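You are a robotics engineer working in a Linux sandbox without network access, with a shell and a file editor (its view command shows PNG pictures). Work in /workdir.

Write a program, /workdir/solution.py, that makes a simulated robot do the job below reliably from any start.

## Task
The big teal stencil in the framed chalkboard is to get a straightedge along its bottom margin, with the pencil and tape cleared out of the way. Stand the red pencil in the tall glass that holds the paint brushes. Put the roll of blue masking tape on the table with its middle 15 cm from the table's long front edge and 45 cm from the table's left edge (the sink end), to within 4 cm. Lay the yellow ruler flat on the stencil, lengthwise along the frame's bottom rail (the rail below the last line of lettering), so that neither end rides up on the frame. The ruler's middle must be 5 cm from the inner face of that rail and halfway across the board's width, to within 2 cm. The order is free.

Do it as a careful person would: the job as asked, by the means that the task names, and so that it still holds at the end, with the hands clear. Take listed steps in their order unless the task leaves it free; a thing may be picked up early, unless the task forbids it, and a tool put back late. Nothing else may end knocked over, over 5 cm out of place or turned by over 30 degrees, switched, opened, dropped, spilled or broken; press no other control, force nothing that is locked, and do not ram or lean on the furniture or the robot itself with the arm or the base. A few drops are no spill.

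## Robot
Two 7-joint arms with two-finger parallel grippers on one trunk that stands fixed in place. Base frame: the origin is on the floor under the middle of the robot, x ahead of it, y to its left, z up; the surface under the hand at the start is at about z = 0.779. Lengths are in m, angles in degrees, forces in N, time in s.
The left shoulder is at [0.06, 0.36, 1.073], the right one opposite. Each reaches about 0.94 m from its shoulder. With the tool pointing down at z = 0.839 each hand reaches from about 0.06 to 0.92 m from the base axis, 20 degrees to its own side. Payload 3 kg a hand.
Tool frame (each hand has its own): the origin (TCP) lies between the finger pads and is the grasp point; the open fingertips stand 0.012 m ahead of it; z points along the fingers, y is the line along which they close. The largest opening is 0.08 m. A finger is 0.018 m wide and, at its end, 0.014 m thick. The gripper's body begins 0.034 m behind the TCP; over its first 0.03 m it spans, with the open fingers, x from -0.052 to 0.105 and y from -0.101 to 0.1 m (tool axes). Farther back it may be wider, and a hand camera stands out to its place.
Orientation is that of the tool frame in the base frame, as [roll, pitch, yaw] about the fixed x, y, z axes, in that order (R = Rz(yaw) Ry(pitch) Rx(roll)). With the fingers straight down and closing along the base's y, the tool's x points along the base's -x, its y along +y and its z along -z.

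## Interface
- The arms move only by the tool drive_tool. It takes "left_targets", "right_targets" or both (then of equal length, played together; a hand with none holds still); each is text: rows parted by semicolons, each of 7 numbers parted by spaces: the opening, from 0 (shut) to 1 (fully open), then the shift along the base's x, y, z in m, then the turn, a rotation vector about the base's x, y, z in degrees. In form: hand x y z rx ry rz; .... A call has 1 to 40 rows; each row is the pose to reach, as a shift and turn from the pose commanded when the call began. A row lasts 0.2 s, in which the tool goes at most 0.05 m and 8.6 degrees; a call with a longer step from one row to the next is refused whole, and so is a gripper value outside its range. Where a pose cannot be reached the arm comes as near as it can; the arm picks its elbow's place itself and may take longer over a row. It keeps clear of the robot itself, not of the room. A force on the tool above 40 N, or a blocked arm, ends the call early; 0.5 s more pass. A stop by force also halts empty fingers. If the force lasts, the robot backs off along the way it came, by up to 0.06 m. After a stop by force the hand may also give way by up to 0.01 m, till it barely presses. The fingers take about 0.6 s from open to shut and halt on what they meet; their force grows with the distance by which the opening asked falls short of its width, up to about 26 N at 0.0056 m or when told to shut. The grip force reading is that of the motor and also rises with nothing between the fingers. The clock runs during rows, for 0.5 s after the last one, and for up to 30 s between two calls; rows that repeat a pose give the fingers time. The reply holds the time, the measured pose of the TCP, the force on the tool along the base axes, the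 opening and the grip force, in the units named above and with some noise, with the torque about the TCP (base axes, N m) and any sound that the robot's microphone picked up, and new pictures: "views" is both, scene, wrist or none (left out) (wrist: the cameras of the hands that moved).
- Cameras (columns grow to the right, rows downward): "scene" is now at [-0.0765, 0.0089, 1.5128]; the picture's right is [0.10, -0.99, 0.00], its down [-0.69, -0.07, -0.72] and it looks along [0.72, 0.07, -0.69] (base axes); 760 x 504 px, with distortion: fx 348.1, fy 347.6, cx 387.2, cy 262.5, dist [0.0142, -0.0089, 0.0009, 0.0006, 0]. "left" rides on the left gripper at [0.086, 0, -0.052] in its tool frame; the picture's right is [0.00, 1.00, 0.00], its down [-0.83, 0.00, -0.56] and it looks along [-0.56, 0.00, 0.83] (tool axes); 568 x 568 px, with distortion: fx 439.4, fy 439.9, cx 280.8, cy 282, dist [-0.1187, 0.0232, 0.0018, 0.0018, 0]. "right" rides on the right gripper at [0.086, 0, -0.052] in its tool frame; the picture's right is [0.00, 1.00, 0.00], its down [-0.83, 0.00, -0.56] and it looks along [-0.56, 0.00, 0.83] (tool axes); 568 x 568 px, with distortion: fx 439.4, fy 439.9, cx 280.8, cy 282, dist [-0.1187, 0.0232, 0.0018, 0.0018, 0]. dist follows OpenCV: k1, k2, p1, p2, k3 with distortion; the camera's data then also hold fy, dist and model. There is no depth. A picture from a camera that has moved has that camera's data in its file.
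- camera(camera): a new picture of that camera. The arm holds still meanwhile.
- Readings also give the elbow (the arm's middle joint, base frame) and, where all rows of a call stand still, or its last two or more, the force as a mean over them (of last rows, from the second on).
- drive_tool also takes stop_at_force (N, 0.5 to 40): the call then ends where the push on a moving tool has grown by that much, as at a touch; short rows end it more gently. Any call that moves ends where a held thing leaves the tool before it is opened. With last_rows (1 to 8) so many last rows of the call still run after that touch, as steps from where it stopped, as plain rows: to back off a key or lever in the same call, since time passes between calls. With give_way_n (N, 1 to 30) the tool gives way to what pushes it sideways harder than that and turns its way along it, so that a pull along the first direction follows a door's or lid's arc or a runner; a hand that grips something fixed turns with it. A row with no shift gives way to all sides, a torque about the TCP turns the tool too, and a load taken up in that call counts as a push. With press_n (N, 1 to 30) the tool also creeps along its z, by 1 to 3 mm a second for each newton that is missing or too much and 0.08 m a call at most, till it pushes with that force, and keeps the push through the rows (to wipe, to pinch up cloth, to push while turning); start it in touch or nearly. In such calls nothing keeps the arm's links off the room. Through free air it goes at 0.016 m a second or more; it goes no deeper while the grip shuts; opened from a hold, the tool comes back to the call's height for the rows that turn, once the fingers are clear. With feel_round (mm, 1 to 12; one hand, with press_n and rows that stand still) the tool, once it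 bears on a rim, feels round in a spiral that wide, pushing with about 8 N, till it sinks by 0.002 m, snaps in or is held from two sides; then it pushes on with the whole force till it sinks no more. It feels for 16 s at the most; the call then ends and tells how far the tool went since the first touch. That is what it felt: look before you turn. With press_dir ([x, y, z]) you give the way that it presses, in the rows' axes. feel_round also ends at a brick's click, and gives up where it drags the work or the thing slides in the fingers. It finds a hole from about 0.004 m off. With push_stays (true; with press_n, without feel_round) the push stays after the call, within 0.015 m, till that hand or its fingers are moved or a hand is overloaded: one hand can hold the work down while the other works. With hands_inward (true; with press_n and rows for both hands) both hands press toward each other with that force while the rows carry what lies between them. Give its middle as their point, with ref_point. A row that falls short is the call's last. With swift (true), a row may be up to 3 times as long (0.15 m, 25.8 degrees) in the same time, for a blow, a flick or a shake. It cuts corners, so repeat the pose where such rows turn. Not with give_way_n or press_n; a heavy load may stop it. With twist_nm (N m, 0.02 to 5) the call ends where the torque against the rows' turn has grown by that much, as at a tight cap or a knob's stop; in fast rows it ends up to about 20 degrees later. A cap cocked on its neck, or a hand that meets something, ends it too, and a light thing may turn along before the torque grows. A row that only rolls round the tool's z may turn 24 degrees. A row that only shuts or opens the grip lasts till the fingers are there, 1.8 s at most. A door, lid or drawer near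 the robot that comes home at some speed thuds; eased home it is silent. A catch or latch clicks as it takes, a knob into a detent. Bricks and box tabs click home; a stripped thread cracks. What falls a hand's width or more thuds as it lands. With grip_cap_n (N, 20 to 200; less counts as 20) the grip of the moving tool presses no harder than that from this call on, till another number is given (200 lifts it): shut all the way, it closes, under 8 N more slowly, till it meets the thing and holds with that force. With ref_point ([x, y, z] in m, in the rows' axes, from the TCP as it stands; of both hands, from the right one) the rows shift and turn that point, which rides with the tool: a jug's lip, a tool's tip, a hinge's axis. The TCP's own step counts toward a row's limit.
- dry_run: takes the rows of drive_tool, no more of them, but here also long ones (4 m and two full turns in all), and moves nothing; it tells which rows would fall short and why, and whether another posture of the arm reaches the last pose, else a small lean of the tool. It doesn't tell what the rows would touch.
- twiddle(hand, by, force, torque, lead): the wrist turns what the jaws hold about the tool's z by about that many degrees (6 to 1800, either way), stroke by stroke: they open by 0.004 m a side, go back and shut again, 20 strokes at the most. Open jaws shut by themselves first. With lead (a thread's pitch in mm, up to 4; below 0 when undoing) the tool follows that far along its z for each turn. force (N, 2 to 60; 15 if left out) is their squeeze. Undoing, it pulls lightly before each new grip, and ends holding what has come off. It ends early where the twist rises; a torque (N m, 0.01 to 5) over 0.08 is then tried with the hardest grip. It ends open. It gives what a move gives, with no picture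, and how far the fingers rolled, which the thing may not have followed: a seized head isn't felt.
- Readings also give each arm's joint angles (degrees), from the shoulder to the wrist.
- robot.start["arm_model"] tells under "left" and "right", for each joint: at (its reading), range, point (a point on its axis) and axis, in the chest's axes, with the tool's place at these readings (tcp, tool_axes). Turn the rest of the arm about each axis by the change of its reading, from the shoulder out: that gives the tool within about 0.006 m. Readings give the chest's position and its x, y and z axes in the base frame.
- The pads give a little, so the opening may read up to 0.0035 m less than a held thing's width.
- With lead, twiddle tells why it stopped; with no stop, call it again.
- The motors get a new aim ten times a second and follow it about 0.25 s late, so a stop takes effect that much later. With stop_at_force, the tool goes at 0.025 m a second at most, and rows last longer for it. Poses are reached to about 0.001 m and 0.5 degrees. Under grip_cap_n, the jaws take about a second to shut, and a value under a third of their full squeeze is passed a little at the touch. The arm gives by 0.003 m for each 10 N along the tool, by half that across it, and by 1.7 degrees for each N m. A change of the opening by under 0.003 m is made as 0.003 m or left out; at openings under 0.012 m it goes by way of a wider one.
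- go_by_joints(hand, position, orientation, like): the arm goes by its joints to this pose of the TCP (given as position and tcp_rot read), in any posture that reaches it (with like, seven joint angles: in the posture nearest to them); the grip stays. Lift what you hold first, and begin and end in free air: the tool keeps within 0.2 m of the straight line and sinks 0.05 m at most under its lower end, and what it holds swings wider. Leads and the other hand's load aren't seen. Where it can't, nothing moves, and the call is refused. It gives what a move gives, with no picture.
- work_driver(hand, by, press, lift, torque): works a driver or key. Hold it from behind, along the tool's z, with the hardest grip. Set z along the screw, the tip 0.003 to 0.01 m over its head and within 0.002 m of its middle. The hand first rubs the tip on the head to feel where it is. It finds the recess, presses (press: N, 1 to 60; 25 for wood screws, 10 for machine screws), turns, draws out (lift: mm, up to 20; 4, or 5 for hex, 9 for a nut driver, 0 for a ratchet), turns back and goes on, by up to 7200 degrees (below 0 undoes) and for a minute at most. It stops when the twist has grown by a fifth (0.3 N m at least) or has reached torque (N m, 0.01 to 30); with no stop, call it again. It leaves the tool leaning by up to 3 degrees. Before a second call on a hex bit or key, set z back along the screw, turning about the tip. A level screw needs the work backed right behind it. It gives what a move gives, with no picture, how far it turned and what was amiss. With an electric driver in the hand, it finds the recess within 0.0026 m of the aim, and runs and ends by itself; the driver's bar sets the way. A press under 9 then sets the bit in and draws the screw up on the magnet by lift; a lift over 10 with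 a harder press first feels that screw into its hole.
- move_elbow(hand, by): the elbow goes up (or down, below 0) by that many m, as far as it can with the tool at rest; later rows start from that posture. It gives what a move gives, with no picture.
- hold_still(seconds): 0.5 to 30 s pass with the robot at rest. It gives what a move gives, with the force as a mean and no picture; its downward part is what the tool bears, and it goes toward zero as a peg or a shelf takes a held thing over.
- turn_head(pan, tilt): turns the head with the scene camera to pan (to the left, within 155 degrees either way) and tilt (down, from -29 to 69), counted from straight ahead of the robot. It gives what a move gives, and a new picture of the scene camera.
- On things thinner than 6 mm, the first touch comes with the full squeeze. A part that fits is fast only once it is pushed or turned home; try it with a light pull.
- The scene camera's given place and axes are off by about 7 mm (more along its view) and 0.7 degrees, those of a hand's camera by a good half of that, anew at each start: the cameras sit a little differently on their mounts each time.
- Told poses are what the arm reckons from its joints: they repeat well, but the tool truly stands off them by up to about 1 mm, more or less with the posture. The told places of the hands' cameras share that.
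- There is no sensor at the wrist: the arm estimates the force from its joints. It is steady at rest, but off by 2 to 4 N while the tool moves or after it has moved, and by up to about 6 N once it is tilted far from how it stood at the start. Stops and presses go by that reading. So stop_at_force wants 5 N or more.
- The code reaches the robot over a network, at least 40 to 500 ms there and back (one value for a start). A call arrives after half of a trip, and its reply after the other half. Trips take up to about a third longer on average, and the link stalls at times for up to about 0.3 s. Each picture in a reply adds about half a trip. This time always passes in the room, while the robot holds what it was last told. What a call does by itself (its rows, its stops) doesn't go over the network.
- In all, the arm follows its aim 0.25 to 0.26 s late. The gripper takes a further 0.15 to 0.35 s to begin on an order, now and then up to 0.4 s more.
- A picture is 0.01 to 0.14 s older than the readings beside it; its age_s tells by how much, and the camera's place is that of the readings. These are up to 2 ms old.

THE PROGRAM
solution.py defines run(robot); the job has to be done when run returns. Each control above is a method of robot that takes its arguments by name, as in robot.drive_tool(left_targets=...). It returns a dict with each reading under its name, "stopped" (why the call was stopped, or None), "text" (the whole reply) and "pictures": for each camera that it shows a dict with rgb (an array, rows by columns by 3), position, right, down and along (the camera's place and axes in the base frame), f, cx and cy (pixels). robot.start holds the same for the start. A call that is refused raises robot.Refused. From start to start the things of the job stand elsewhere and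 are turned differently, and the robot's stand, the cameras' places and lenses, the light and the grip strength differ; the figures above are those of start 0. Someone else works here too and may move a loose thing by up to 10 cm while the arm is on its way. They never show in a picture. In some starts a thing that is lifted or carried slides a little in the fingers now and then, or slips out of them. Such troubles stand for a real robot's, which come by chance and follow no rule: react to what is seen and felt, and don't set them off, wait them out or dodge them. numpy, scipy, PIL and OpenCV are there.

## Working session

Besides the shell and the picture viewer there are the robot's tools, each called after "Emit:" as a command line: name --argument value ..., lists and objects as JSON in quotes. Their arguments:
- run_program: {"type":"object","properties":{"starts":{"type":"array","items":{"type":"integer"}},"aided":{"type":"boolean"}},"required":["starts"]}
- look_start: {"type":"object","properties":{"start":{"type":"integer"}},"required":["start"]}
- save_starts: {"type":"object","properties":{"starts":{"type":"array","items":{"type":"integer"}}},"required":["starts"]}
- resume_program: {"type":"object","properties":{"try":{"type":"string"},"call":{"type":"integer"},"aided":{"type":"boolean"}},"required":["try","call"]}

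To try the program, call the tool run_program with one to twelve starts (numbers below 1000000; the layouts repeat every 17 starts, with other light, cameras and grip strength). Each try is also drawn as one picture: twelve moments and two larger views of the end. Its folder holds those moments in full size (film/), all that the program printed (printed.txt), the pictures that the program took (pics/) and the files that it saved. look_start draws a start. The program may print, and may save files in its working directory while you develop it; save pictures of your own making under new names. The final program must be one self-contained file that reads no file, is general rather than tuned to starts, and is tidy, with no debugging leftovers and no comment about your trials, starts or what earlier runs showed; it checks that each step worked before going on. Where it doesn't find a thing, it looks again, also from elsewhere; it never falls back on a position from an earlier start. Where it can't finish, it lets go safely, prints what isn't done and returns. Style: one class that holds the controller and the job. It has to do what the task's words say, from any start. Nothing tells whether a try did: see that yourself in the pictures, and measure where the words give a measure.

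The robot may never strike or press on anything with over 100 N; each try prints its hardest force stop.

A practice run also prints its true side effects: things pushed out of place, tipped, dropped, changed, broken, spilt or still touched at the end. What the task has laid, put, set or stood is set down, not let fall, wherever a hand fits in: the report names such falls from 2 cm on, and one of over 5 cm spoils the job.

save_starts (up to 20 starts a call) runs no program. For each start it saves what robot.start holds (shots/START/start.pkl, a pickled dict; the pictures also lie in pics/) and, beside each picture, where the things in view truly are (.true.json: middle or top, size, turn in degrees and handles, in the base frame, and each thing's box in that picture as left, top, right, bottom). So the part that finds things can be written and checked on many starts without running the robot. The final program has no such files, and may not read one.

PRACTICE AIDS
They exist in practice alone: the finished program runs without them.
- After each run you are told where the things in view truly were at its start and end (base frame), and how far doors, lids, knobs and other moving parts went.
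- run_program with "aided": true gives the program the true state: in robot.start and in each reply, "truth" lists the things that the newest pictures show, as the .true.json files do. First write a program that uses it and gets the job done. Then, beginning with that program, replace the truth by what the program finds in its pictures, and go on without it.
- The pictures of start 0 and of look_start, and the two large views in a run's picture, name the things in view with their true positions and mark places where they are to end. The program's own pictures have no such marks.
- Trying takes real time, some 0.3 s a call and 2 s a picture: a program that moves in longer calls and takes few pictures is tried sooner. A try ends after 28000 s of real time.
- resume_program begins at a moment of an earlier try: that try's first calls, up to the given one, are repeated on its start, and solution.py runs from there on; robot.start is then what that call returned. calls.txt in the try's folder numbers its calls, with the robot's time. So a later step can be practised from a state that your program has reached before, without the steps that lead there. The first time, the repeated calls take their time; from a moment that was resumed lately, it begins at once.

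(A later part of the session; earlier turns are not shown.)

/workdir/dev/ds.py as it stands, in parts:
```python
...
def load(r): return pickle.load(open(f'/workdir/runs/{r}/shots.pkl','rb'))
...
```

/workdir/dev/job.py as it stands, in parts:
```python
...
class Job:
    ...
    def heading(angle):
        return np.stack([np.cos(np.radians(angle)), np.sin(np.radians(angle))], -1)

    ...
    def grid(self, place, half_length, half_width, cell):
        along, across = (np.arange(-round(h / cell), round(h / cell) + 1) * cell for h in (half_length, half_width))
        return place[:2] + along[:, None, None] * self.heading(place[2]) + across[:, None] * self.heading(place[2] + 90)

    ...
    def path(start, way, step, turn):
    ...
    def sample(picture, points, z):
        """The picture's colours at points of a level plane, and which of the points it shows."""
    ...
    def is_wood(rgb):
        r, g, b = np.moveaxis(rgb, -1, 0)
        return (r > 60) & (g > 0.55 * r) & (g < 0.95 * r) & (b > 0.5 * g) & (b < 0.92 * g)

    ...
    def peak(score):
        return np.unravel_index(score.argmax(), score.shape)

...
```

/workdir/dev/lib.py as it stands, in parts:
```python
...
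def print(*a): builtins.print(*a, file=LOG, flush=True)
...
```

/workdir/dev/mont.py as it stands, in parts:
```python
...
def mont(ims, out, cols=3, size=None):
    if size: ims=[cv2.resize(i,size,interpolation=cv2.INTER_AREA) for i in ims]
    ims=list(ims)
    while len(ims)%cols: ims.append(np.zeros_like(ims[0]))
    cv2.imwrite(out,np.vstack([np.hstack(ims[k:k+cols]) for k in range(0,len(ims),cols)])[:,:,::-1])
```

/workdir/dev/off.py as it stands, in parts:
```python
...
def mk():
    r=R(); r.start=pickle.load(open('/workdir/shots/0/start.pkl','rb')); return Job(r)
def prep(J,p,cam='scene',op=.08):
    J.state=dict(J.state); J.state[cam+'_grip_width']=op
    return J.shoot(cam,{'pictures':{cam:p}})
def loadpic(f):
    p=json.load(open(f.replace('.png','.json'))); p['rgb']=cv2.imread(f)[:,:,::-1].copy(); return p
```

```bash
cd /workdir; grep -v 'dry:' runs/009_start1/log.txt | cut -c1-200 | awk '/^#30[4-9]/{p=1} p{print; n++} n>62{exit}'; ls runs/009_start1/pics | sed -n 30,44p
```

```text
#304 343.4 l [ 0.6475 -0.0317  1.0988]  F [0.9, -0.3, -0.8] w 0.0218 [ 29  29   7  74  -4  77 -55] 
#306 346.9 l [ 0.3073 -0.0302  1.099 ]  F [0.1, -0.1, -1.0] w 0.0799 [ 40  -7   9 121  20  83  44] 
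#307 picture 53 left
>> see ruler reach 0.25 sure 1.80 [  0.2511  -0.0295 -85.    ] err [ 0.1 -0.5] ang -85.0
>> choose_grip ('left', array([0, 0, 0]))
#309 350.6 l [ 0.2514 -0.0288  1.0994]  F [-0.1, 0.1, 0.3] w 0.0451 [ 56 -21   8 137   3  64 -24] 
   MOVED ruler [0.251, -0.029, 0.78] -> [0.27, -0.085, 0.78] -85.0 0 t 352.8
#310 352.8 l [ 0.2504 -0.0291  0.8406]  F [-0.6, 0.8, 0.1] w 0.0451 [ 53   8  10 150  -4  22 -18] 
#311 picture 54 left
>> see ruler reach 0.03 sure 1.15 [  0.2627  -0.0473 -85.5   ] err [-7.3 39.7] ang -85.0
SETBACK do_ruler RuntimeError('the ruler has moved') t 352.8
   MOVED ruler [0.27, -0.087, 0.781] -> [0.282, -0.119, 0.78] -85.0 0 t 355.1
#312 355.1 l [ 0.2503 -0.0289  1.0986]  F [0.4, -0.1, -0.4] w 0.0451 [ 55 -21   8 137   3  65 -24] 
#314 358.5 l [ 0.3073 -0.0302  1.0997]  F [-0.5, 0.7, -0.9] w 0.0799 [ 42  -7   8 121  20  83  44] 
#315 picture 55 left
>> see ruler reach 0.25 sure 1.85 [  0.281   -0.1187 -85.    ] err [-1.   0.3] ang -85.0
#317 360.2 l [ 0.337  -0.1188  1.099 ]  F [-1.1, 1.3, -0.9] w 0.0799 [ 44   9  10 102  18  85  49] 
#318 picture 56 left
>> see ruler reach 0.25 sure 1.81 [  0.281   -0.1187 -85.    ] err [-1.   0.3] ang -85.0
>> choose_grip ('left', array([0, 0, 0]))
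#320 363.9 l [ 0.2814 -0.1185  1.0984]  F [1.6, 0.5, 0.4] w 0.0451 [ 48  -5  17 120   1  65 -21] 
#321 365.9 l [ 0.2809 -0.1188  0.8411]  F [0.3, 0.6, 2.0] w 0.0451 [ 53  20  12 132  -7  29 -15] 
#322 picture 57 left
>> see ruler reach 0.03 sure 1.29 [  0.281   -0.1187 -85.5   ] err [-1.   0.3] ang -85.0
#323 368.6 l [ 0.281  -0.1186  0.7992]  F [-0.5, 0.1, 0.0] w 0.0451 [ 54  26  10 131 -10  24 -12] 
#324 370.6 l [ 0.2813 -0.119   0.7912] stopped in row 7 (left hand): TOUCH; the commanded pose now lies on the row's li F [-1.5, 0.3, 1.5] w 0.0451 [ 54  27  10 131 -11  23 -13] 
>> lower 0.7912
#325 371.4 l [ 0.2814 -0.1193  0.7926]  F [-0.8, 0.1, -0.2] w 0.0451 [ 54  27  10 131 -11  23 -13] 
#326 372.9 l [ 0.2814 -0.1192  0.7925]  F [-0.7, 0.4, -0.2] w 0.0329 [ 54  27  10 131 -11  23 -13] 
#327 374.2 l [ 0.2811 -0.1184  0.8684] stopped in row 4 (left hand): the held thing left the tool; the commanded pose i F [-0.6, -0.5, -2.1] w 0.0 [ 52  16  13 132  -7  32 -16] rel [0.0018 0.0119 0.08
SETBACK do_ruler RuntimeError('the ruler is not in the fingers') t 374.2
#328 376.0 l [ 0.2805 -0.1179  1.0993]  F [-0.7, 1.2, -1.4] w 0.0 [ 49  -5  16 120   2  65 -21] 
#330 379.4 l [ 0.3379 -0.1194  1.0983]  F [-1.0, -0.2, -1.6] w 0.0799 [ 42   9  11 102  18  84  50] 
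#331 picture 58 left
>> see ruler reach 0.25 sure 1.84 [  0.2929  -0.1172 -85.    ] err [-0.1 -1.2] ang -85.0
>> choose_grip ('left', array([0, 0, 0]))
#333 383.2 l [ 0.2927 -0.1169  1.0995]  F [-0.1, 0.7, -0.4] w 0.0448 [ 46  -4  18 119   2  65 -22] 
#334 385.3 l [ 0.292  -0.1172  0.8408]  F [-1.5, 0.2, 0.4] w 0.0448 [ 51  20  13 131  -9  29 -15] 
#335 picture 59 left
>> see ruler reach 0.03 sure 1.29 [  0.2928  -0.1155 -85.5   ] err [-0.2  0.5] ang -85.0
#336 388.0 l [ 0.2937 -0.1157  0.7989]  F [-0.7, -0.2, 0.3] w 0.0448 [ 52  26  11 130 -12  24 -13] 
#337 389.8 l [ 0.293  -0.1154  0.7912] stopped in row 6 (left hand): TOUCH; the commanded pose now lies on the row's li F [0.0, -0.5, 1.3] w 0.0448 [ 52  27  11 130 -12  24 -13] 
>> lower 0.7912
#338 390.6 l [ 0.293  -0.1154  0.7924]  F [1.3, 0.1, -0.2] w 0.0448 [ 52  27  11 130 -12  24 -13] 
#339 392.6 l [ 0.293  -0.1152  0.7923]  F [0.6, -0.2, 0.5] w 0.0329 [ 52  27  11 130 -12  24 -13] 
#340 394.0 l [ 0.293  -0.1148  0.8682]  F [1.0, -0.8, -1.0] w 0.0229 [ 49  16  14 132  -8  33 -16] rel [-0.0015  0.0009  0.0372] -85.0 0
SETBACK do_ruler RuntimeError('the ruler is not in the fingers') t 394.0
   now ruler [0.294, -0.116, 0.831] -> [0.294, -0.115, 0.78] -85.0 0 t 394.5
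#341 394.5 l [ 0.2931 -0.1149  0.8711] stopped in row 1 (left hand): the held thing left the tool; the commanded pose i F [-0.1, -0.1, -1.4] w 0.0 [ 49  16  15 132  -8  33 -16] 
#342 396.3 l [ 0.293  -0.1148  1.0992]  F [-0.6, -1.5, -2.1] w 0.0 [ 46  -4  17 119   1  65 -23] 
#344 399.7 l [ 0.349  -0.115   1.0989]  F [-0.7, 0.0, -1.3] w 0.0792 [ 40  10  13 101  18  85  49] 
#345 picture 60 left
>> see ruler reach 0.25 sure 1.82 [  0.293   -0.1148 -85.    ] err [-1.   0.2] ang -85.0
>> choose_grip ('left', array([0, 0, 0]))
#347 403.4 l [ 0.2933 -0.1147  1.0991]  F [0.2, -0.9, -0.1] w 0.0451 [ 44  -4  19 119   2  65 -23] 
#348 405.4 l [ 0.2924 -0.1144  0.8408]  F [0.4, 0.9, 0.1] w 0.0451 [ 49  20  14 132 -10  29 -14] 
#349 picture 61 left
>> see ruler reach 0.03 sure 1.28 [  0.293   -0.1148 -85.5   ] err [-1.   0.2] ang -85.0
#350 408.2 l [ 0.293  -0.1149  0.7991]  F [-0.9, 0.5, 1.3] w 0.0451 [ 51  26  12 130 -12  25 -13] 
#351 410.2 l [ 0.293  -0.115   0.7913] stopped in row 7 (left hand): TOUCH; the commanded pose now lies on the row's li F [-1.2, 0.7, 1.2] w 0.0451 [ 51  27  11 130 -13  24 -12] 
>> lower 0.7913
#352 411.0 l [ 0.2932 -0.115   0.7924]  F [-1.3, 0.6, -0.3] w 0.0451 [ 51  27  12 130 -13  24 -12] 
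#353 412.4 l [ 0.2932 -0.115   0.7923]  F [-1.3, 0.6, -0.3] w 0.0329 [ 51  27  12 130 -13  24 -12] 
046_scene.png
050_left.json
050_left.png
056_left.json
056_left.png
061_left.json
061_left.png
067_left.json
067_left.png
071_left.json
071_left.png
076_left.json
076_left.png
094_left.json
094_left.png
```

View /workdir/runs/009_start1/pics/046_scene.png

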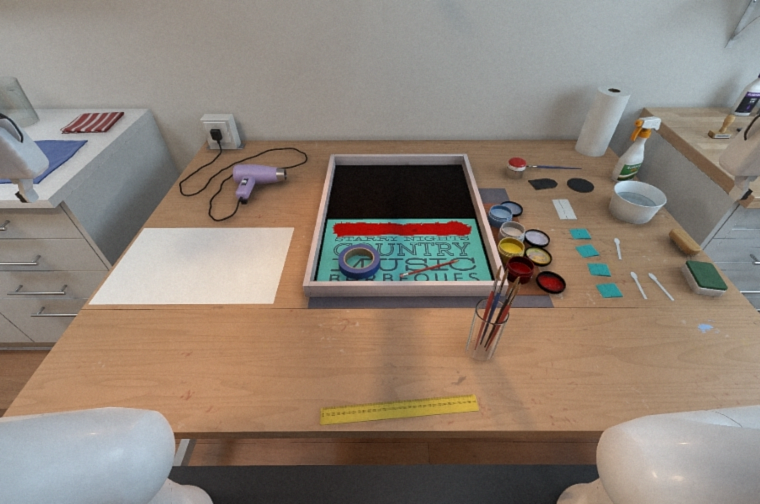

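View /workdir/runs/009_start1/pics/061_left.png

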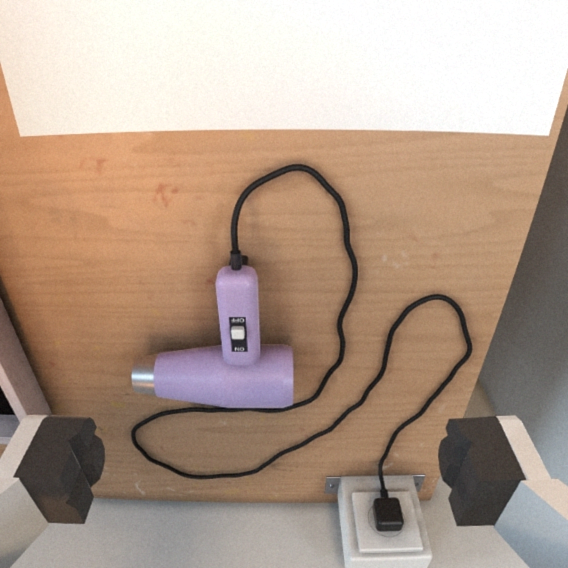

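```bash
cd /workdir; for s in 0 5 7; do echo == $s; grep -v 'dry:' runs/009_start$s/log.txt | grep '>>\|SETBACK\|MOVED\|END' | cut -c1-150; done
```

```text
== 0
>> see_stencil [ 0.848 -0.05   0.   ]
>> calibrate right [-1.2709 -1.3906  0.9336 -1.1794 -1.8026 -0.3603]
>> calibrate left [-3.8627 -0.4516  4.2134  0.2417  4.9532  6.2637]
>> see_frame (array([ 0.6568, -0.052 ,  0.0002]), np.float64(0.23699986897126413))
>> see_corner [ 0.3133  0.7527 -1.    ]
>> see ruler reach 0.25 sure 1.77 [  0.4345  -0.0841 -85.    ] err [-0.5 -1.1] ang -85.0
>> see glass reach 0.25 sure 0.49 [ 0.6723 -0.4001  0.    ] err [259.3  66.9] ang -14.0
>> see glass reach 0.25 sure 2.18 [ 0.4125 -0.4675  0.    ] err [-0.5 -0.5] ang -14.0
>> survey True
>> see tape reach 0.25 sure 3.14 [0.75  0.069 0.   ] err [ 0. -1.] ang -90.0
>> see tape reach 0.25 sure 3.05 [0.751 0.069 0.   ] err [ 1. -1.] ang -90.0
>> choose_grip ('left', array([-0.   , -0.047,  0.   ]))
>> see tape reach 0.03 sure 1.28 [0.751 0.068 0.   ] err [ 1. -2.] ang -90.0
>> lower None
>> lower 0.7959
>> do_tape False
>> see tape reach 0.25 sure 3.33 [0.4564 0.2981 0.    ] err [ 1.4 -0.9] ang -90.0
>> do_tape True
>> see glass reach 0.25 sure 2.20 [ 0.4125 -0.4675  0.    ] err [-0.5 -0.5] ang -14.0
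>> see_eraser False
>> see_free_side 234
>> see pencil reach 0.25 sure 2.27 [  0.7289  -0.1199 -70.    ] err [-2.1  0.1] ang -70.0
>> see pencil reach 0.25 sure 2.20 [  0.7289  -0.1195 -70.    ] err [-2.1  0.5] ang -70.0
>> choose_grip ('right', array([-0.069,  0.   ,  0.   ]))
>> see pencil reach 0.03 sure 2.06 [  0.7307  -0.1214 -69.    ] err [-0.3 -1.4] ang -70.0
>> lower 0.8014
>> choose_side 234 free 234 off 0
>> see glass reach 0.15 sure 2.17 [ 0.4125 -0.4665  0.    ] err [-0.5  0.5] ang -14.0
>> lower 0.9454
>> do_pencil False
>> see glass reach 0.25 sure 2.07 [ 0.4125 -0.4675  0.    ] err [-0.5 -0.5] ang -14.0
>> see_eraser True
>> do_pencil True
>> see ruler reach 0.25 sure 1.78 [  0.4345  -0.0841 -85.    ] err [-0.5 -1.1] ang -85.0
>> choose_grip ('left', array([0, 0, 0]))
>> see ruler reach 0.03 sure 1.24 [  0.4364  -0.1079 -85.5   ] err [  1.4 -24.9] ang -85.0
SETBACK do_ruler RuntimeError('the ruler has moved') t 166.6
>> see ruler reach 0.25 sure 1.78 [  0.4362  -0.084  -84.5   ] err [ 1.2 -1. ] ang -85.0
>> choose_grip ('left', array([0, 0, 0]))
>> see ruler reach 0.03 sure 1.27 [  0.4349  -0.108  -85.    ] err [ -0.1 -25. ] ang -85.0
SETBACK do_ruler RuntimeError('the ruler has moved') t 177.7
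>> see ruler reach 0.25 sure 1.78 [  0.4362  -0.084  -84.5   ] err [ 1.2 -1. ] ang -85.0
>> choose_grip ('left', array([0, 0, 0]))
>> see ruler reach 0.03 sure 1.26 [  0.4377  -0.106  -86.    ] err [  2.7 -23. ] ang -85.0
SETBACK do_ruler RuntimeError('the ruler has moved') t 188.9
>> see ruler reach 0.25 sure 1.80 [  0.4345  -0.0841 -85.    ] err [-0.5 -1.1] ang -85.0
>> choose_grip ('left', array([0, 0, 0]))
>> see ruler reach 0.03 sure 1.27 [  0.436   -0.1062 -86.    ] err [  1.  -23.2] ang -85.0
SETBACK do_ruler RuntimeError('the ruler has moved') t 199.8
>> see ruler reach 0.25 sure 1.78 [  0.4345  -0.0841 -85.    ] err [-0.5 -1.1] ang -85.0
>> choose_grip ('left', array([0, 0, 0]))
>> see ruler reach 0.03 sure 1.21 [  0.4343  -0.0824 -85.    ] err [-0.7  0.6] ang -85.0
>> lower 0.7914
>> lower 0.802
>> do_ruler False
>> see ruler reach 0.25 sure 1.83 [  0.7108  -0.0554 -89.5   ] err [ 0.8 -1.4] ang -90.0
>> do_ruler True
>> see tape reach 0.25 sure 3.33 [0.4554 0.2981 0.    ] err [ 0.4 -0.9] ang -90.0
>> do_tape True
>> see glass reach 0.25 sure 2.01 [ 0.4125 -0.4675  0.    ] err [-0.5 -0.5] ang -14.0
>> see_eraser True
>> do_pencil True
>> see ruler reach 0.25 sure 1.83 [  0.7108  -0.0554 -89.    ] err [ 0.8 -1.4] ang -90.0
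>> do_ruler True
END 255.8 real 421 pictures 35
== 5
>> see_stencil [ 0.732 -0.048  0.   ]
>> calibrate right [-0.9427 -7.7242 -6.6575  3.2907  0.4887 -3.2725]
>> calibrate left [ 4.7348 -0.6604  1.2325 -1.7023 -1.1919  9.417 ]
>> see_frame (array([ 0.5568, -0.052 ,  0.1884]), np.float64(0.23659571567105855))
>> see_corner [0.209 0.749 0.   ]
>> see ruler reach 0.25 sure 1.86 [  0.4692   0.1437 -85.    ] err [ 0.2 -1.3] ang -85.0
>> see glass reach 0.25 sure 1.67 [ 0.247 -0.082  0.   ] err [-0. -0.] ang -120.0
>> survey True
>> see tape reach 0.25 sure 3.06 [0.649 0.068 0.   ] err [-1. -2.] ang -90.0
>> see tape reach 0.25 sure 3.03 [0.649 0.07  0.   ] err [-1. -0.] ang -90.0
>> choose_grip ('left', array([-0.   , -0.047,  0.   ]))
>> see tape reach 0.03 sure 1.34 [0.65  0.069 0.   ] err [-0. -1.] ang -90.0
>> lower None
>> lower 0.7979
>> do_tape False
>> see tape reach 0.25 sure 3.33 [0.359 0.298 0.   ] err [0. 0.] ang -90.0
>> do_tape True
>> see glass reach 0.25 sure 1.65 [ 0.247 -0.082  0.   ] err [-0. -0.] ang -120.0
>> see_eraser False
>> see_free_side 132
>> see pencil reach 0.25 sure 2.24 [  0.6309  -0.1199 -70.    ] err [-0.1  0.1] ang -70.0
>> see pencil reach 0.25 sure 2.26 [  0.6304  -0.1187 -70.5   ] err [-0.6  1.3] ang -70.0
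>> choose_grip ('right', array([-0.069,  0.   ,  0.   ]))
>> see pencil reach 0.03 sure 2.03 [  0.6333  -0.1212 -70.    ] err [ 2.3 -1.2] ang -70.0
>> lower 0.8024
>> choose_side 132 free 132 off 0
>> see glass reach 0.15 sure 2.10 [ 0.247 -0.082  0.   ] err [-0. -0.] ang -120.0
>> lower 0.9464
>> do_pencil False
>> see glass reach 0.25 sure 1.55 [ 0.247 -0.083  0.   ] err [-0. -1.] ang -120.0
>> see_eraser True
>> do_pencil True
>> see ruler reach 0.25 sure 1.87 [  0.4692   0.1437 -84.5   ] err [ 0.2 -1.3] ang -85.0
>> choose_grip ('left', array([0, 0, 0]))
>> see ruler reach 0.03 sure 1.27 [  0.4691   0.1454 -85.    ] err [0.1 0.4] ang -85.0
>> lower 0.7917
>> lower 0.8022
>> do_ruler False
>> see ruler reach 0.25 sure 1.92 [  0.6108  -0.0535 -89.5   ] err [-0.2 -1.5] ang -90.0
>> do_ruler True
>> see tape reach 0.25 sure 3.33 [0.359 0.298 0.   ] err [0. 0.] ang -90.0
>> do_tape True
>> see glass reach 0.25 sure 1.62 [ 0.247 -0.082  0.   ] err [-0. -0.] ang -120.0
>> see_eraser True
>> do_pencil True
>> see ruler reach 0.25 sure 1.92 [  0.6108  -0.0535 -89.5   ] err [-0.2 -1.5] ang -90.0
>> do_ruler True
END 232.9 real 382 pictures 26
== 7
>> see_stencil [ 0.792 -0.09   0.   ]
>> calibrate right [ 0.9646 -0.7321 -1.9837 -0.1225  3.8193  1.273 ]
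>> calibrate left [ 1.4346  1.0381  6.1884  4.4396  2.0816 -1.4284]
>> see_frame (array([ 0.606 , -0.1009,  0.1692]), np.float64(0.23750044112528299))
>> see_corner [0.26  0.698 0.   ]
>> see ruler reach 0.25 sure 1.71 [  0.3638  -0.1198 -85.    ] err [-1.2 -0.8] ang -85.0
>> see glass reach 0.25 sure 2.12 [ 0.33  -0.459  0.   ] err [-0. -0.] ang -129.0
>> survey True
>> see tape reach 0.25 sure 3.12 [0.7   0.019 0.   ] err [ 0. -1.] ang -90.0
>> see tape reach 0.25 sure 3.16 [0.7  0.02 0.  ] err [ 0. -0.] ang -90.0
>> choose_grip ('left', array([-0.   , -0.047,  0.   ]))
>> see tape reach 0.03 sure 1.48 [0.7   0.018 0.   ] err [ 0. -2.] ang -90.0
>> lower None
>> lower 0.7961
>> do_tape False
>> see tape reach 0.25 sure 3.33 [0.41  0.248 0.   ] err [0. 1.] ang -90.0
>> do_tape True
>> see glass reach 0.25 sure 2.05 [ 0.33  -0.459  0.   ] err [-0. -0.] ang -129.0
>> see_eraser False
>> see_free_side 120
>> see pencil reach 0.25 sure 2.25 [  0.6808  -0.1701 -70.5   ] err [-0.2 -0.1] ang -70.0
>> see pencil reach 0.25 sure 2.20 [  0.6809  -0.1706 -70.5   ] err [-0.1 -0.6] ang -70.0
>> choose_grip ('right', array([-0.069,  0.   ,  0.   ]))
>> see pencil reach 0.03 sure 2.06 [  0.6817  -0.1729 -70.5   ] err [ 0.7 -2.9] ang -70.0
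>> lower 0.802
>> choose_side 96 free 120 off -24
>> see glass reach 0.15 sure 2.03 [ 0.33  -0.459  0.   ] err [-0. -0.] ang -129.0
>> lower 0.9458
>> do_pencil False
>> see glass reach 0.25 sure 2.01 [ 0.329 -0.459  0.   ] err [-1. -0.] ang -129.0
>> see_eraser True
>> do_pencil True
>> see ruler reach 0.25 sure 1.72 [  0.3638  -0.1198 -85.    ] err [-1.2 -0.8] ang -85.0
>> choose_grip ('left', array([0, 0, 0]))
>> see ruler reach 0.03 sure 1.26 [  0.3638  -0.1198 -85.    ] err [-1.2 -0.8] ang -85.0
>> lower 0.7916
SETBACK do_ruler RuntimeError('the ruler is not in the fingers') t 180.2
>> see ruler reach 0.25 sure 1.72 [  0.3637  -0.1195 -85.    ] err [-0.3 -0.5] ang -85.0
>> choose_grip ('left', array([0, 0, 0]))
>> see ruler reach 0.03 sure 1.26 [  0.3638  -0.1212 -85.5   ] err [-0.2 -2.2] ang -85.0
>> lower 0.7913
>> lower 0.8016
>> do_ruler False
>> see ruler reach 0.25 sure 1.75 [  0.66    -0.0991 -89.5   ] err [-0.  -0.1] ang -90.0
>> do_ruler True
>> see tape reach 0.25 sure 3.33 [0.41  0.248 0.   ] err [0. 1.] ang -90.0
>> do_tape True
>> see glass reach 0.25 sure 1.87 [ 0.33  -0.459  0.   ] err [-0. -0.] ang -129.0
>> see_eraser True
>> do_pencil True
>> see ruler reach 0.25 sure 1.75 [  0.66    -0.0991 -89.5   ] err [-0.  -0.1] ang -90.0
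>> do_ruler True
END 238.2 real 386 pictures 28
```

```bash
cd /workdir; ls runs runs/009_start1; for f in runs/00[6-9]_*/log.txt runs/00[1-3]_*/printed.txt; do echo == $f; grep -v 'dry:' $f | grep -B3 -A2 'w 0.032\|w 0.033' | cut -c1-230 | sed 's/; the commanded pose[^F]*//' | head -16; done 2>/dev/null | head -120
```

```text
runs:
002_start0
003_start0
004_start0
005_start1
005_start10
005_start2
005_start5
005_start7
005_start9
006_start0
007_start5
008_start0
009_start0
009_start1
009_start5
009_start7

runs/009_start1:
calls.txt
end.pkl
film
film.png
log.txt
pics
printed.txt
solution.py
== runs/006_start0/log.txt
== runs/007_start5/log.txt
130.3 l [ 0.6064 -0.0504  0.8033] err 0.0002  F [-1.0, 1.3, -0.1] w 0.0327 34.7 [ 26  45  12  94 -12  42 -46] | rel [-0.0006 -0.0004  0.0113] yaw -90.0 tilt 0 z [0.79, 0.794]
131.8 l [ 0.6065 -0.0504  0.8032] err 0.0000  F [-1.1, 1.5, 0.3] w 0.038 0.0 [ 26  45  12  94 -12  42 -46] | rel [-0.0006 -0.0005  0.0132] yaw -90.0 tilt 0 z [0.789, 0.792]
133.3 l [ 0.6065 -0.0504  0.8032] err 0.0000  F [-1.0, 1.4, 0.4] w 0.0419 0.1 [ 26  45  12  94 -12  42 -46] | rel [-0.0006 -0.0005  0.0132] yaw -90.0 tilt 0 z [0.789, 0.792]
== runs/008_start0/log.txt
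== runs/009_start0/log.txt
#159 215.5 l [ 0.4345 -0.0821  0.7914] stopped in row 7 (left hand): TOUCHF [0.6, -1.2, 0.2] w 0.0448 [ 24  35  25 119 -28  31 -17] 
>> lower 0.7914
#160 216.3 l [ 0.4349 -0.0819  0.7924]  F [1.1, -0.8, -0.7] w 0.0448 [ 23  35  25 119 -27  32 -17] 
#161 218.2 l [ 0.4347 -0.0821  0.7924]  F [0.8, -0.9, -0.4] w 0.0329 [ 23  35  25 119 -27  32 -17] 
#162 219.6 l [ 0.4348 -0.0821  0.8686]  F [0.4, 0.3, 0.6] w 0.0329 [ 19  26  31 120 -21  39 -22] rel [-0.0008 -0.0009  0.0116] -85.0 0
#164 222.3 l [ 0.7099 -0.0527  0.8703]  F [1.8, -3.1, -0.1] w 0.0329 [ 18  57  24  64 -22  63 -48] rel [-0.0013  0.      0.0123] -90.0 1
#165 225.2 l [ 0.7106 -0.0522  0.8121]  F [2.0, -0.6, 0.3] w 0.0329 [ 19  63  22  62 -23  59 -48] rel [-0.0008 -0.0006  0.0121] -90.0 0
#166 227.8 l [ 0.7103 -0.0528  0.802 ] stopped in row 9 (left hand): TOUCHF [1.3, -0.5, 0.6] w 0.0329 [ 19  64  22  61 -23  59 -48] rel [-0.0012 -0.0003  0.012 ] -90.0 0
>> lower 0.802
#167 228.5 l [ 0.7103 -0.0524  0.8038]  F [0.7, -0.7, 0.1] w 0.0329 [ 19  64  22  62 -23  59 -48] rel [-0.0006 -0.0003  0.0118] -90.0 0
#168 229.9 l [ 0.7103 -0.0524  0.8039]  F [0.8, -0.8, 0.4] w 0.0448 [ 19  64  22  62 -23  59 -48] 
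#169 231.1 l [ 0.7097 -0.0523  0.8686]  F [3.0, -1.0, 0.2] w 0.0448 [ 18  57  23  63 -22  63 -48] 
== runs/009_start1/log.txt
#324 370.6 l [ 0.2813 -0.119   0.7912] stopped in row 7 (left hand): TOUCHF [-1.5, 0.3, 1.5] w 0.0451 [ 54  27  10 131 -11  23 -13] 
>> lower 0.7912
#325 371.4 l [ 0.2814 -0.1193  0.7926]  F [-0.8, 0.1, -0.2] w 0.0451 [ 54  27  10 131 -11  23 -13] 
#326 372.9 l [ 0.2814 -0.1192  0.7925]  F [-0.7, 0.4, -0.2] w 0.0329 [ 54  27  10 131 -11  23 -13] 
#327 374.2 l [ 0.2811 -0.1184  0.8684] stopped in row 4 (left hand): the held thing left the toolF [-0.6, -0.5, -2.1] w 0.0 [ 52  16  13 132  -7  32 -16] rel [0.0018 0.0119 0.0884] -85.0 0
SETBACK do_ruler RuntimeError('the ruler is not in the fingers') t 374.2
--
#337 389.8 l [ 0.293  -0.1154  0.7912] stopped in row 6 (left hand): TOUCHF [0.0, -0.5, 1.3] w 0.0448 [ 52  27  11 130 -12  24 -13] 
>> lower 0.7912
#338 390.6 l [ 0.293  -0.1154  0.7924]  F [1.3, 0.1, -0.2] w 0.0448 [ 52  27  11 130 -12  24 -13] 
#339 392.6 l [ 0.293  -0.1152  0.7923]  F [0.6, -0.2, 0.5] w 0.0329 [ 52  27  11 130 -12  24 -13] 
#340 394.0 l [ 0.293  -0.1148  0.8682]  F [1.0, -0.8, -1.0] w 0.0229 [ 49  16  14 132  -8  33 -16] rel [-0.0015  0.0009  0.0372] -85.0 0
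SETBACK do_ruler RuntimeError('the ruler is not in the fingers') t 394.0
--
#351 410.2 l [ 0.293  -0.115   0.7913] stopped in row 7 (left hand): TOUCHF [-1.2, 0.7, 1.2] w 0.0451 [ 51  27  11 130 -13  24 -12] 
>> lower 0.7913
== runs/009_start5/log.txt
#116 186.3 l [0.469  0.1455 0.7917] stopped in row 5 (left hand): TOUCHF [-1.1, 1.3, 2.3] w 0.0446 [ 21  20   6 143  -7  17 -52] 
>> lower 0.7917
#117 187.2 l [0.469  0.145  0.7925]  F [-2.0, 2.0, 2.7] w 0.0446 [ 21  20   6 143  -7  18 -52] 
#118 189.2 l [0.4687 0.1451 0.7924]  F [-1.4, 2.2, 1.4] w 0.0327 [ 21  20   6 144  -7  17 -52] 
#119 190.7 l [0.4687 0.1451 0.8684]  F [-2.3, 2.4, -0.5] w 0.0327 [ 18   7   9 145  -2  28 -56] rel [-0.0002  0.0004  0.0124] -85.0 1
#121 193.4 l [ 0.6113 -0.052   0.8691]  F [-0.5, 1.3, 0.2] w 0.0327 [ 28  38  10  94  -9  48 -48] rel [ 0.     -0.0004  0.0121] -90.0 0
#122 196.5 l [ 0.6114 -0.0523  0.8135]  F [-1.7, 1.3, 0.0] w 0.0327 [ 28  44  10  93 -10  44 -47] rel [-0.0007 -0.0004  0.0125] -90.0 1
#123 199.1 l [ 0.6114 -0.0516  0.8022] stopped in row 9 (left hand): TOUCHF [-1.8, 0.4, 2.1] w 0.0327 [ 28  45  10  93 -10  43 -47] rel [-0.0004 -0.0004  0.0122] -90.0 0
>> lower 0.8022
#124 199.9 l [ 0.6105 -0.0513  0.804 ]  F [-3.7, 1.1, 0.7] w 0.0327 [ 28  45  10  93 -10  43 -47] rel [-0.0007 -0.0005  0.012 ] -90.0 0
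#125 201.4 l [ 0.6112 -0.0517  0.8037]  F [-3.1, 1.1, 2.5] w 0.0449 [ 28  45  10  93 -10  42 -47] 
#126 202.7 l [ 0.6109 -0.0513  0.8694]  F [-2.0, 0.4, -0.9] w 0.0449 [ 27  38  11  94  -9  48 -48] 
== runs/009_start7/log.txt
#142 196.3 l [ 0.365  -0.1204  0.7913] stopped in row 7 (left hand): TOUCHF [-0.4, -0.9, 2.3] w 0.0448 [ 34  34  22 121 -25  30 -11] 
>> lower 0.7913
#143 197.2 l [ 0.3639 -0.1207  0.7923]  F [0.3, -0.4, 0.3] w 0.0448 [ 34  33  22 121 -25  30 -11] 
#144 198.6 l [ 0.3643 -0.1207  0.7923]  F [-0.5, 0.5, -0.4] w 0.033 [ 34  33  22 121 -25  30 -11] 
#145 200.2 l [ 0.3638 -0.1207  0.8689]  F [0.0, -0.8, -2.1] w 0.033 [ 30  24  28 123 -18  38 -15] rel [0.0017 0.0003 0.0119] -85.0 0
#147 202.9 l [ 0.6601 -0.101   0.8692]  F [0.0, -0.8, -0.4] w 0.033 [ 23  54  21  70 -19  60 -43] rel [ 0.001  -0.0001  0.0122] -89.0 0
#148 206.0 l [ 0.6601 -0.1009  0.8131]  F [0.0, -0.5, 0.1] w 0.033 [ 24  59  20  69 -20  56 -43] rel [ 0.0009 -0.0001  0.0121] -89.0 0
#149 208.2 l [ 0.6599 -0.1003  0.8016] stopped in row 8 (left hand): TOUCHF [0.8, -0.8, 0.6] w 0.033 [ 24  60  20  69 -21  55 -43] rel [0.0013 0.0001 0.0116] -89.0 0
>> lower 0.8016
#150 209.1 l [ 0.66   -0.1003  0.8038]  F [-0.1, 0.2, -0.4] w 0.033 [ 24  60  20  69 -21  55 -43] rel [0.0013 0.     0.0118] -89.0 0
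#151 210.5 l [ 0.66   -0.1003  0.8038]  F [-0.3, 0.5, -0.9] w 0.0451 [ 24  60  20  69 -21  55 -43] 
#152 211.9 l [ 0.6605 -0.1004  0.8694]  F [-0.4, 0.6, -1.4] w 0.0451 [ 24  53  21  70 -19  60 -44] 
== runs/002_start0/printed.txt
== runs/003_start0/printed.txt
```

```bash
cd /workdir; cat dev/off.py dev/ds.py dev/mont.py; python -c "
import json
for t in json.load(open('shots/1/pics/000_scene.true.json')) if False else []: print(t)
"; ls shots/1 shots/1/pics
```

```text
"offline helpers"
from ds import *; from job import *
import json
np.set_printoptions(precision=3,suppress=True,linewidth=220)
class R:
    Refused=ValueError
def mk():
    r=R(); r.start=pickle.load(open('/workdir/shots/0/start.pkl','rb')); return Job(r)
def prep(J,p,cam='scene',op=.08):
    J.state=dict(J.state); J.state[cam+'_grip_width']=op
    return J.shoot(cam,{'pictures':{cam:p}})
def loadpic(f):
    p=json.load(open(f.replace('.png','.json'))); p['rgb']=cv2.imread(f)[:,:,::-1].copy(); return p
import pickle, glob
RUNS=['004_start0']+[f'005_start{k}' for k in (1,2,5,7,9,10)]
def load(r): return pickle.load(open(f'/workdir/runs/{r}/shots.pkl','rb'))
def truth(p,n):
    return [t for t in (p.get('truth') or []) if t['name']==n]
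import sys, pickle, numpy as np, cv2
def mont(ims, out, cols=3, size=None):
    if size: ims=[cv2.resize(i,size,interpolation=cv2.INTER_AREA) for i in ims]
    ims=list(ims)
    while len(ims)%cols: ims.append(np.zeros_like(ims[0]))
    cv2.imwrite(out,np.vstack([np.hstack(ims[k:k+cols]) for k in range(0,len(ims),cols)])[:,:,::-1])
shots/1:
pics
start.pkl

shots/1/pics:
000_left.json
000_left.png
000_left.true.json
000_right.json
000_right.png
000_right.true.json
000_scene.json
000_scene.png
000_scene.true.json
```

```bash
cd /workdir/dev; cat > lst.py <<'E'
import sys,glob,json,os
def handpics(run):
    fs=sorted(glob.glob(f'/workdir/runs/{run}/pics/*.png'),key=lambda f:int(os.path.basename(f).split('_')[0]))
    return [f for f in fs if 'scene' not in f and not os.path.basename(f).startswith('000')]
E
python -c "
from lst import *; from mont import *
a=handpics('009_start1'); b=handpics('009_start0')
print(len(a),len(b))
import json
for k,f in enumerate(b): print(k+1,os.path.basename(f),json.load(open(f.replace('.png','.json')))['position'])
ims=[a[31],a[26]]
print(ims)
" | tail -22
```

```text
15 095_left.png [0.456, 0.2998, 1.1835]
16 100_right.png [0.4113, -0.469, 1.1828]
17 106_right.png [0.6778, -0.0515, 1.1496]
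18 110_right.png [0.6453, -0.119, 1.1694]
19 115_right.png [0.6753, 0.0266, 0.9033]
20 126_right.png [0.3974, -0.4887, 1.2279]
21 137_right.png [0.4118, -0.4676, 1.1823]
22 142_left.png [0.4343, -0.0855, 1.1838]
23 146_left.png [0.4266, 0.0015, 0.8931]
24 151_left.png [0.4351, -0.085, 1.1835]
25 155_left.png [0.4272, 0.0017, 0.8936]
26 160_left.png [0.4361, -0.0847, 1.1831]
27 164_left.png [0.4276, 0.0001, 0.8935]
28 169_left.png [0.4364, -0.0845, 1.1835]
29 173_left.png [0.4261, 0.0008, 0.8935]
30 178_left.png [0.4336, -0.0845, 1.1841]
31 182_left.png [0.4249, 0.0019, 0.893]
32 202_left.png [0.5445, -0.0529, 1.1518]
33 206_left.png [0.4556, 0.2975, 1.1838]
34 210_right.png [0.4104, -0.469, 1.1838]
35 217_left.png [0.543, -0.0562, 1.1526]
['/workdir/runs/009_start1/pics/218_left.png', '/workdir/runs/009_start1/pics/172_right.png']
```

```bash
cd /workdir/dev; python -c "
from mont import *
fs=['../runs/009_start1/pics/218_left.png','../runs/009_start1/pics/172_right.png','../runs/009_start0/pics/146_left.png','../runs/009_start0/pics/182_left.png']
mont([cv2.imread(f)[:,:,::-1] for f in fs],'/tmp/m.png',2)
"
```

```text
(no output)
```

View /tmp/m.png

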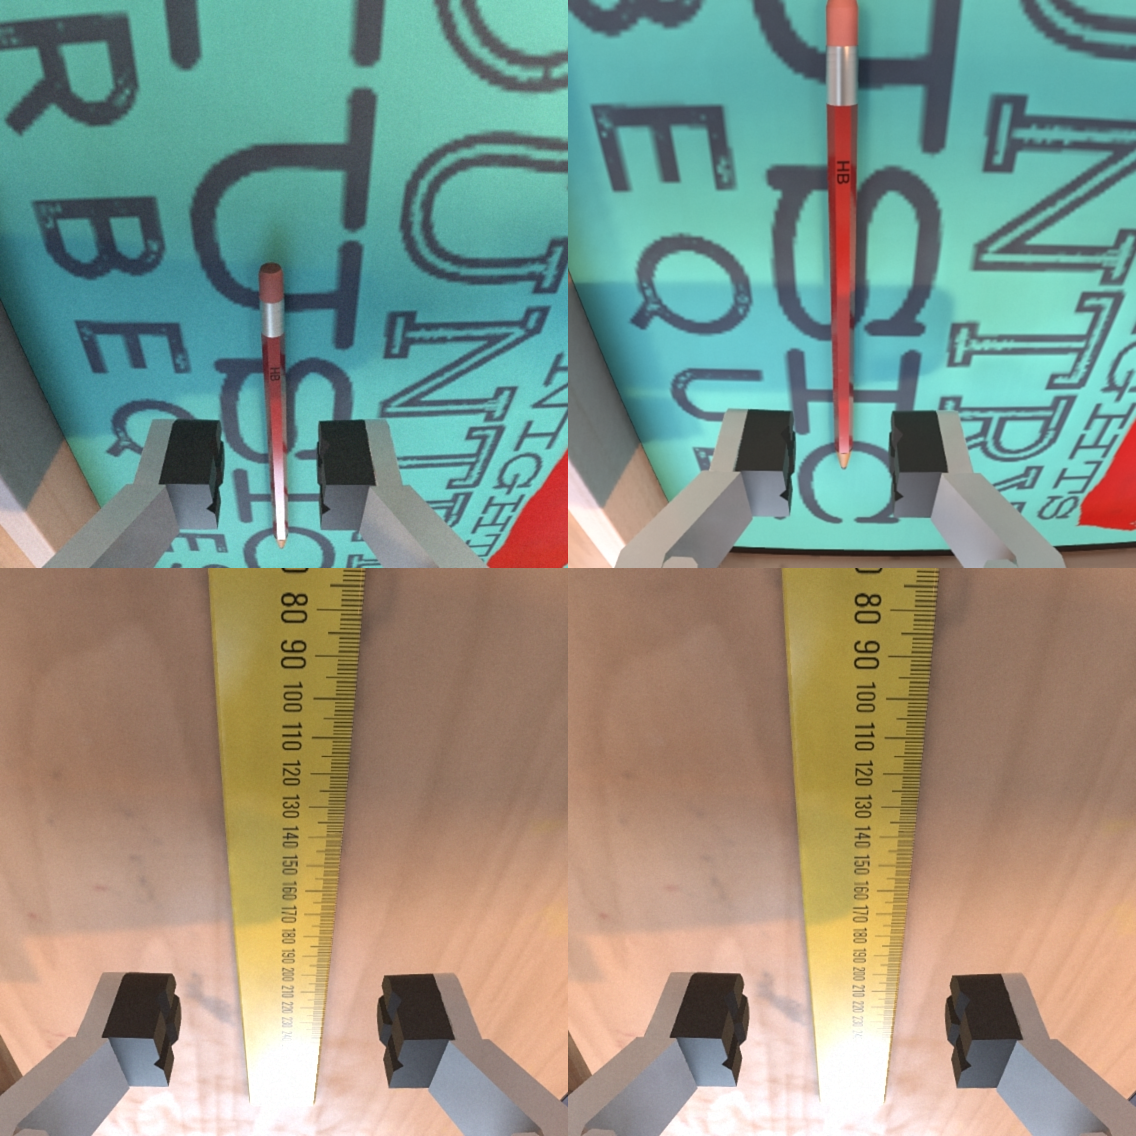

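```bash
cd /workdir/dev; cat > t_ring.py <<'E'
from off import *; from lst import *
import re
J=mk()
G={k:[t for t in json.load(open(f'/workdir/shots/{k}/pics/000_scene.true.json')) if t['name']=='tall glass'] for k in range(17)} if 0 else None
GL={0:(.413,-.467),1:(.38,-.21),2:(.462,-.461),3:(.424,-.361),4:(.436,-.375),5:(.247,-.082),6:(.44,-.402),7:(.33,-.459),8:(.379,-.371),9:(.544,-.514),10:(.368,-.315),11:(.482,-.442),12:(.448,-.348),13:(.492,-.301),14:(.429,-.362),15:(.327,-.328),16:(.434,-.498)}
def maps(pic,spot,reach):
    cell=.001; bands=J.RIM_BANDS; outer=bands[-1][1]
    points=J.grid(np.r_[spot[:2],0],reach+outer,reach+outer,cell)
    rgb,shown=J.sample(pic,points,J.RIM_Z)
    light=rgb.sum(2); around=cv2.morphologyEx(light,cv2.MORPH_CLOSE,cv2.getStructuringElement(cv2.MORPH_ELLIPSE,(7,7)))
    match=np.clip((around-light)/(around+60)/.2,0,1)*shown
    g=J.grid(np.zeros(3),outer,outer,cell); radius=np.linalg.norm(g,axis=2)
    def sc(part):
        rings=[((radius>=lo)&(radius<=hi)&part,w) for lo,hi,w in bands]
        return cv2.filter2D(match,-1,sum(r*w/r.sum() for r,w in rings),borderType=cv2.BORDER_CONSTANT)
    wood=.4+.6*cv2.filter2D(np.float32(J.is_wood(rgb)),-1,(radius<outer)/np.sum(radius<outer))
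    full=sc(radius>=0)*wood
    half=np.min([sc(g@J.heading(a)>0) for a in range(0,360,45)],0)*wood
    third=np.min([sc(g@J.heading(a)>.5*radius) for a in range(0,360,45)],0)*wood
    return points,[full,half,third]
if __name__=='__main__':
  T=[];F=[]
  for run in ['009_start0','009_start1','009_start5','009_start7','004_start0']+[f'005_start{k}' for k in (1,2,5,7,9,10)]:
    k=int(run.split('start')[1])%17; g=np.array(GL[k])
    for f in handpics(run)[:52 if run=='009_start1' else 999]:
        p=loadpic(f)
        if 'position' not in p or not 1.1<p['position'][2]<1.3 or p['along'][2]>-.6: continue
        cam='left' if 'left' in f else 'right'; pic=prep(J,p,cam)
        d=np.array(p['along'])*np.cos(.16)-np.array(p['down'])*np.sin(.16); o=np.array(p['position']); spot=(o+d*(J.RIM_Z-o[2])/d[2])[:2]
        pts,M=maps(pic,spot,.25); near=np.linalg.norm(pts-g,axis=2)<.02
        if np.linalg.norm(spot-g)<.05: T.append([m[near].max()/.33 for m in M]); print('T',f[14:],np.round(T[-1],2),round(np.linalg.norm(spot-g),3))
        F.append([m[~near].max()/.33 for m in M])
        if max(F[-1])>.7: print('F',f[14:],np.round(F[-1],2),pts[J.peak(M[0]*~near)])
  print(len(T),np.min(T,0),len(F),np.max(F,0))
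E
python t_ring.py
```

```text
T 009_start0/pics/059_right.png [2.18 1.73 1.51] 0.007
T 009_start0/pics/100_right.png [2.2  1.78 1.55] 0.003
T 009_start0/pics/126_right.png [2.2  1.84 1.64] 0.001
T 009_start0/pics/137_right.png [2.03 1.52 1.16] 0.002
T 009_start0/pics/210_right.png [2.04 1.51 1.17] 0.004
F 009_start1/pics/050_left.png [1.32 0.46 0.13] [0.806 0.482]
F 009_start1/pics/056_left.png [1.27 0.61 0.24] [0.828 0.503]
F 009_start1/pics/061_left.png [1.28 0.61 0.17] [0.836 0.51 ]
F 009_start1/pics/101_left.png [1.26 0.6  0.3 ] [0.81  0.513]
F 009_start1/pics/106_left.png [1.22 0.66 0.2 ] [0.83  0.514]
F 009_start1/pics/111_left.png [1.21 0.6  0.16] [0.837 0.515]
F 009_start1/pics/150_left.png [1.24 0.61 0.32] [0.811 0.515]
F 009_start1/pics/156_left.png [1.23 0.61 0.22] [0.829 0.516]
F 009_start1/pics/161_left.png [1.21 0.59 0.18] [0.837 0.516]
F 009_start1/pics/195_left.png [1.28 0.57 0.36] [0.811 0.515]
F 009_start1/pics/200_left.png [1.24 0.63 0.21] [0.83  0.516]
F 009_start1/pics/205_left.png [1.22 0.64 0.17] [0.837 0.515]
F 009_start1/pics/225_left.png [1.26 0.59 0.36] [0.81  0.515]
F 009_start1/pics/230_left.png [1.23 0.63 0.2 ] [0.83  0.516]
F 009_start1/pics/236_left.png [1.21 0.65 0.17] [0.837 0.515]
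F 009_start1/pics/256_left.png [1.26 0.6  0.36] [0.81  0.516]
F 009_start1/pics/261_left.png [1.25 0.64 0.21] [0.829 0.516]
F 009_start1/pics/266_left.png [1.24 0.63 0.21] [0.837 0.516]
F 009_start1/pics/285_left.png [1.27 0.61 0.33] [0.81  0.516]
F 009_start1/pics/291_left.png [1.23 0.66 0.18] [0.83  0.514]
F 009_start1/pics/296_left.png [1.21 0.65 0.18] [0.837 0.515]
F 009_start1/pics/315_left.png [1.27 0.56 0.29] [0.811 0.515]
F 009_start1/pics/320_left.png [1.23 0.62 0.2 ] [0.83  0.515]
F 009_start1/pics/325_left.png [1.19 0.61 0.16] [0.837 0.516]
T 009_start5/pics/049_right.png [1.55 1.28 1.17] 0.007
T 009_start5/pics/090_right.png [1.5  1.1  0.94] 0.001
T 009_start5/pics/117_right.png [1.83 1.64 1.54] 0.001
T 009_start5/pics/128_right.png [1.42 1.02 0.86] 0.001
T 009_start5/pics/165_right.png [1.44 1.04 0.86] 0.001
T 009_start7/pics/055_right.png [2.09 1.73 1.57] 0.012
T 009_start7/pics/096_right.png [2.09 1.67 1.49] 0.002
T 009_start7/pics/127_right.png [2.08 1.68 1.56] 0.001
T 009_start7/pics/138_right.png [2.03 1.81 1.63] 0.001
T 009_start7/pics/192_right.png [1.99 1.73 1.53] 0.001
T 004_start0/pics/031_right.png [2.14 1.67 1.48] 0.039
T 004_start0/pics/079_right.png [2.05 1.55 1.32] 0.042
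T 005_start1/pics/030_right.png [2.1  1.58 1.06] 0.05
T 005_start1/pics/032_right.png [2.19 1.75 1.61] 0.038
T 005_start1/pics/083_right.png [2.33 1.81 1.65] 0.041
T 005_start2/pics/030_right.png [1.97 1.65 1.28] 0.049
T 005_start2/pics/032_right.png [2.14 1.69 1.28] 0.039
T 005_start2/pics/086_right.png [2.11 1.74 1.28] 0.043
T 005_start5/pics/030_right.png [1.85 1.36 1.01] 0.049
T 005_start5/pics/032_right.png [1.57 1.17 1.06] 0.039
T 005_start5/pics/099_right.png [1.36 0.91 0.71] 0.042
T 005_start7/pics/032_right.png [2.09 1.63 1.46] 0.039
T 005_start7/pics/086_right.png [1.93 1.62 1.47] 0.043
T 005_start9/pics/030_right.png [2.39 2.19 2.2 ] 0.05
T 005_start9/pics/032_right.png [2.17 1.73 1.58] 0.038
T 005_start9/pics/087_right.png [2.1  1.84 1.65] 0.04
T 005_start10/pics/031_right.png [2.   1.56 1.08] 0.048
T 005_start10/pics/033_right.png [2.26 2.09 1.88] 0.04
T 005_start10/pics/096_right.png [2.09 1.63 1.53] 0.042
34 [1.362 0.914 0.711] 178 [1.316 0.66  0.361]
```

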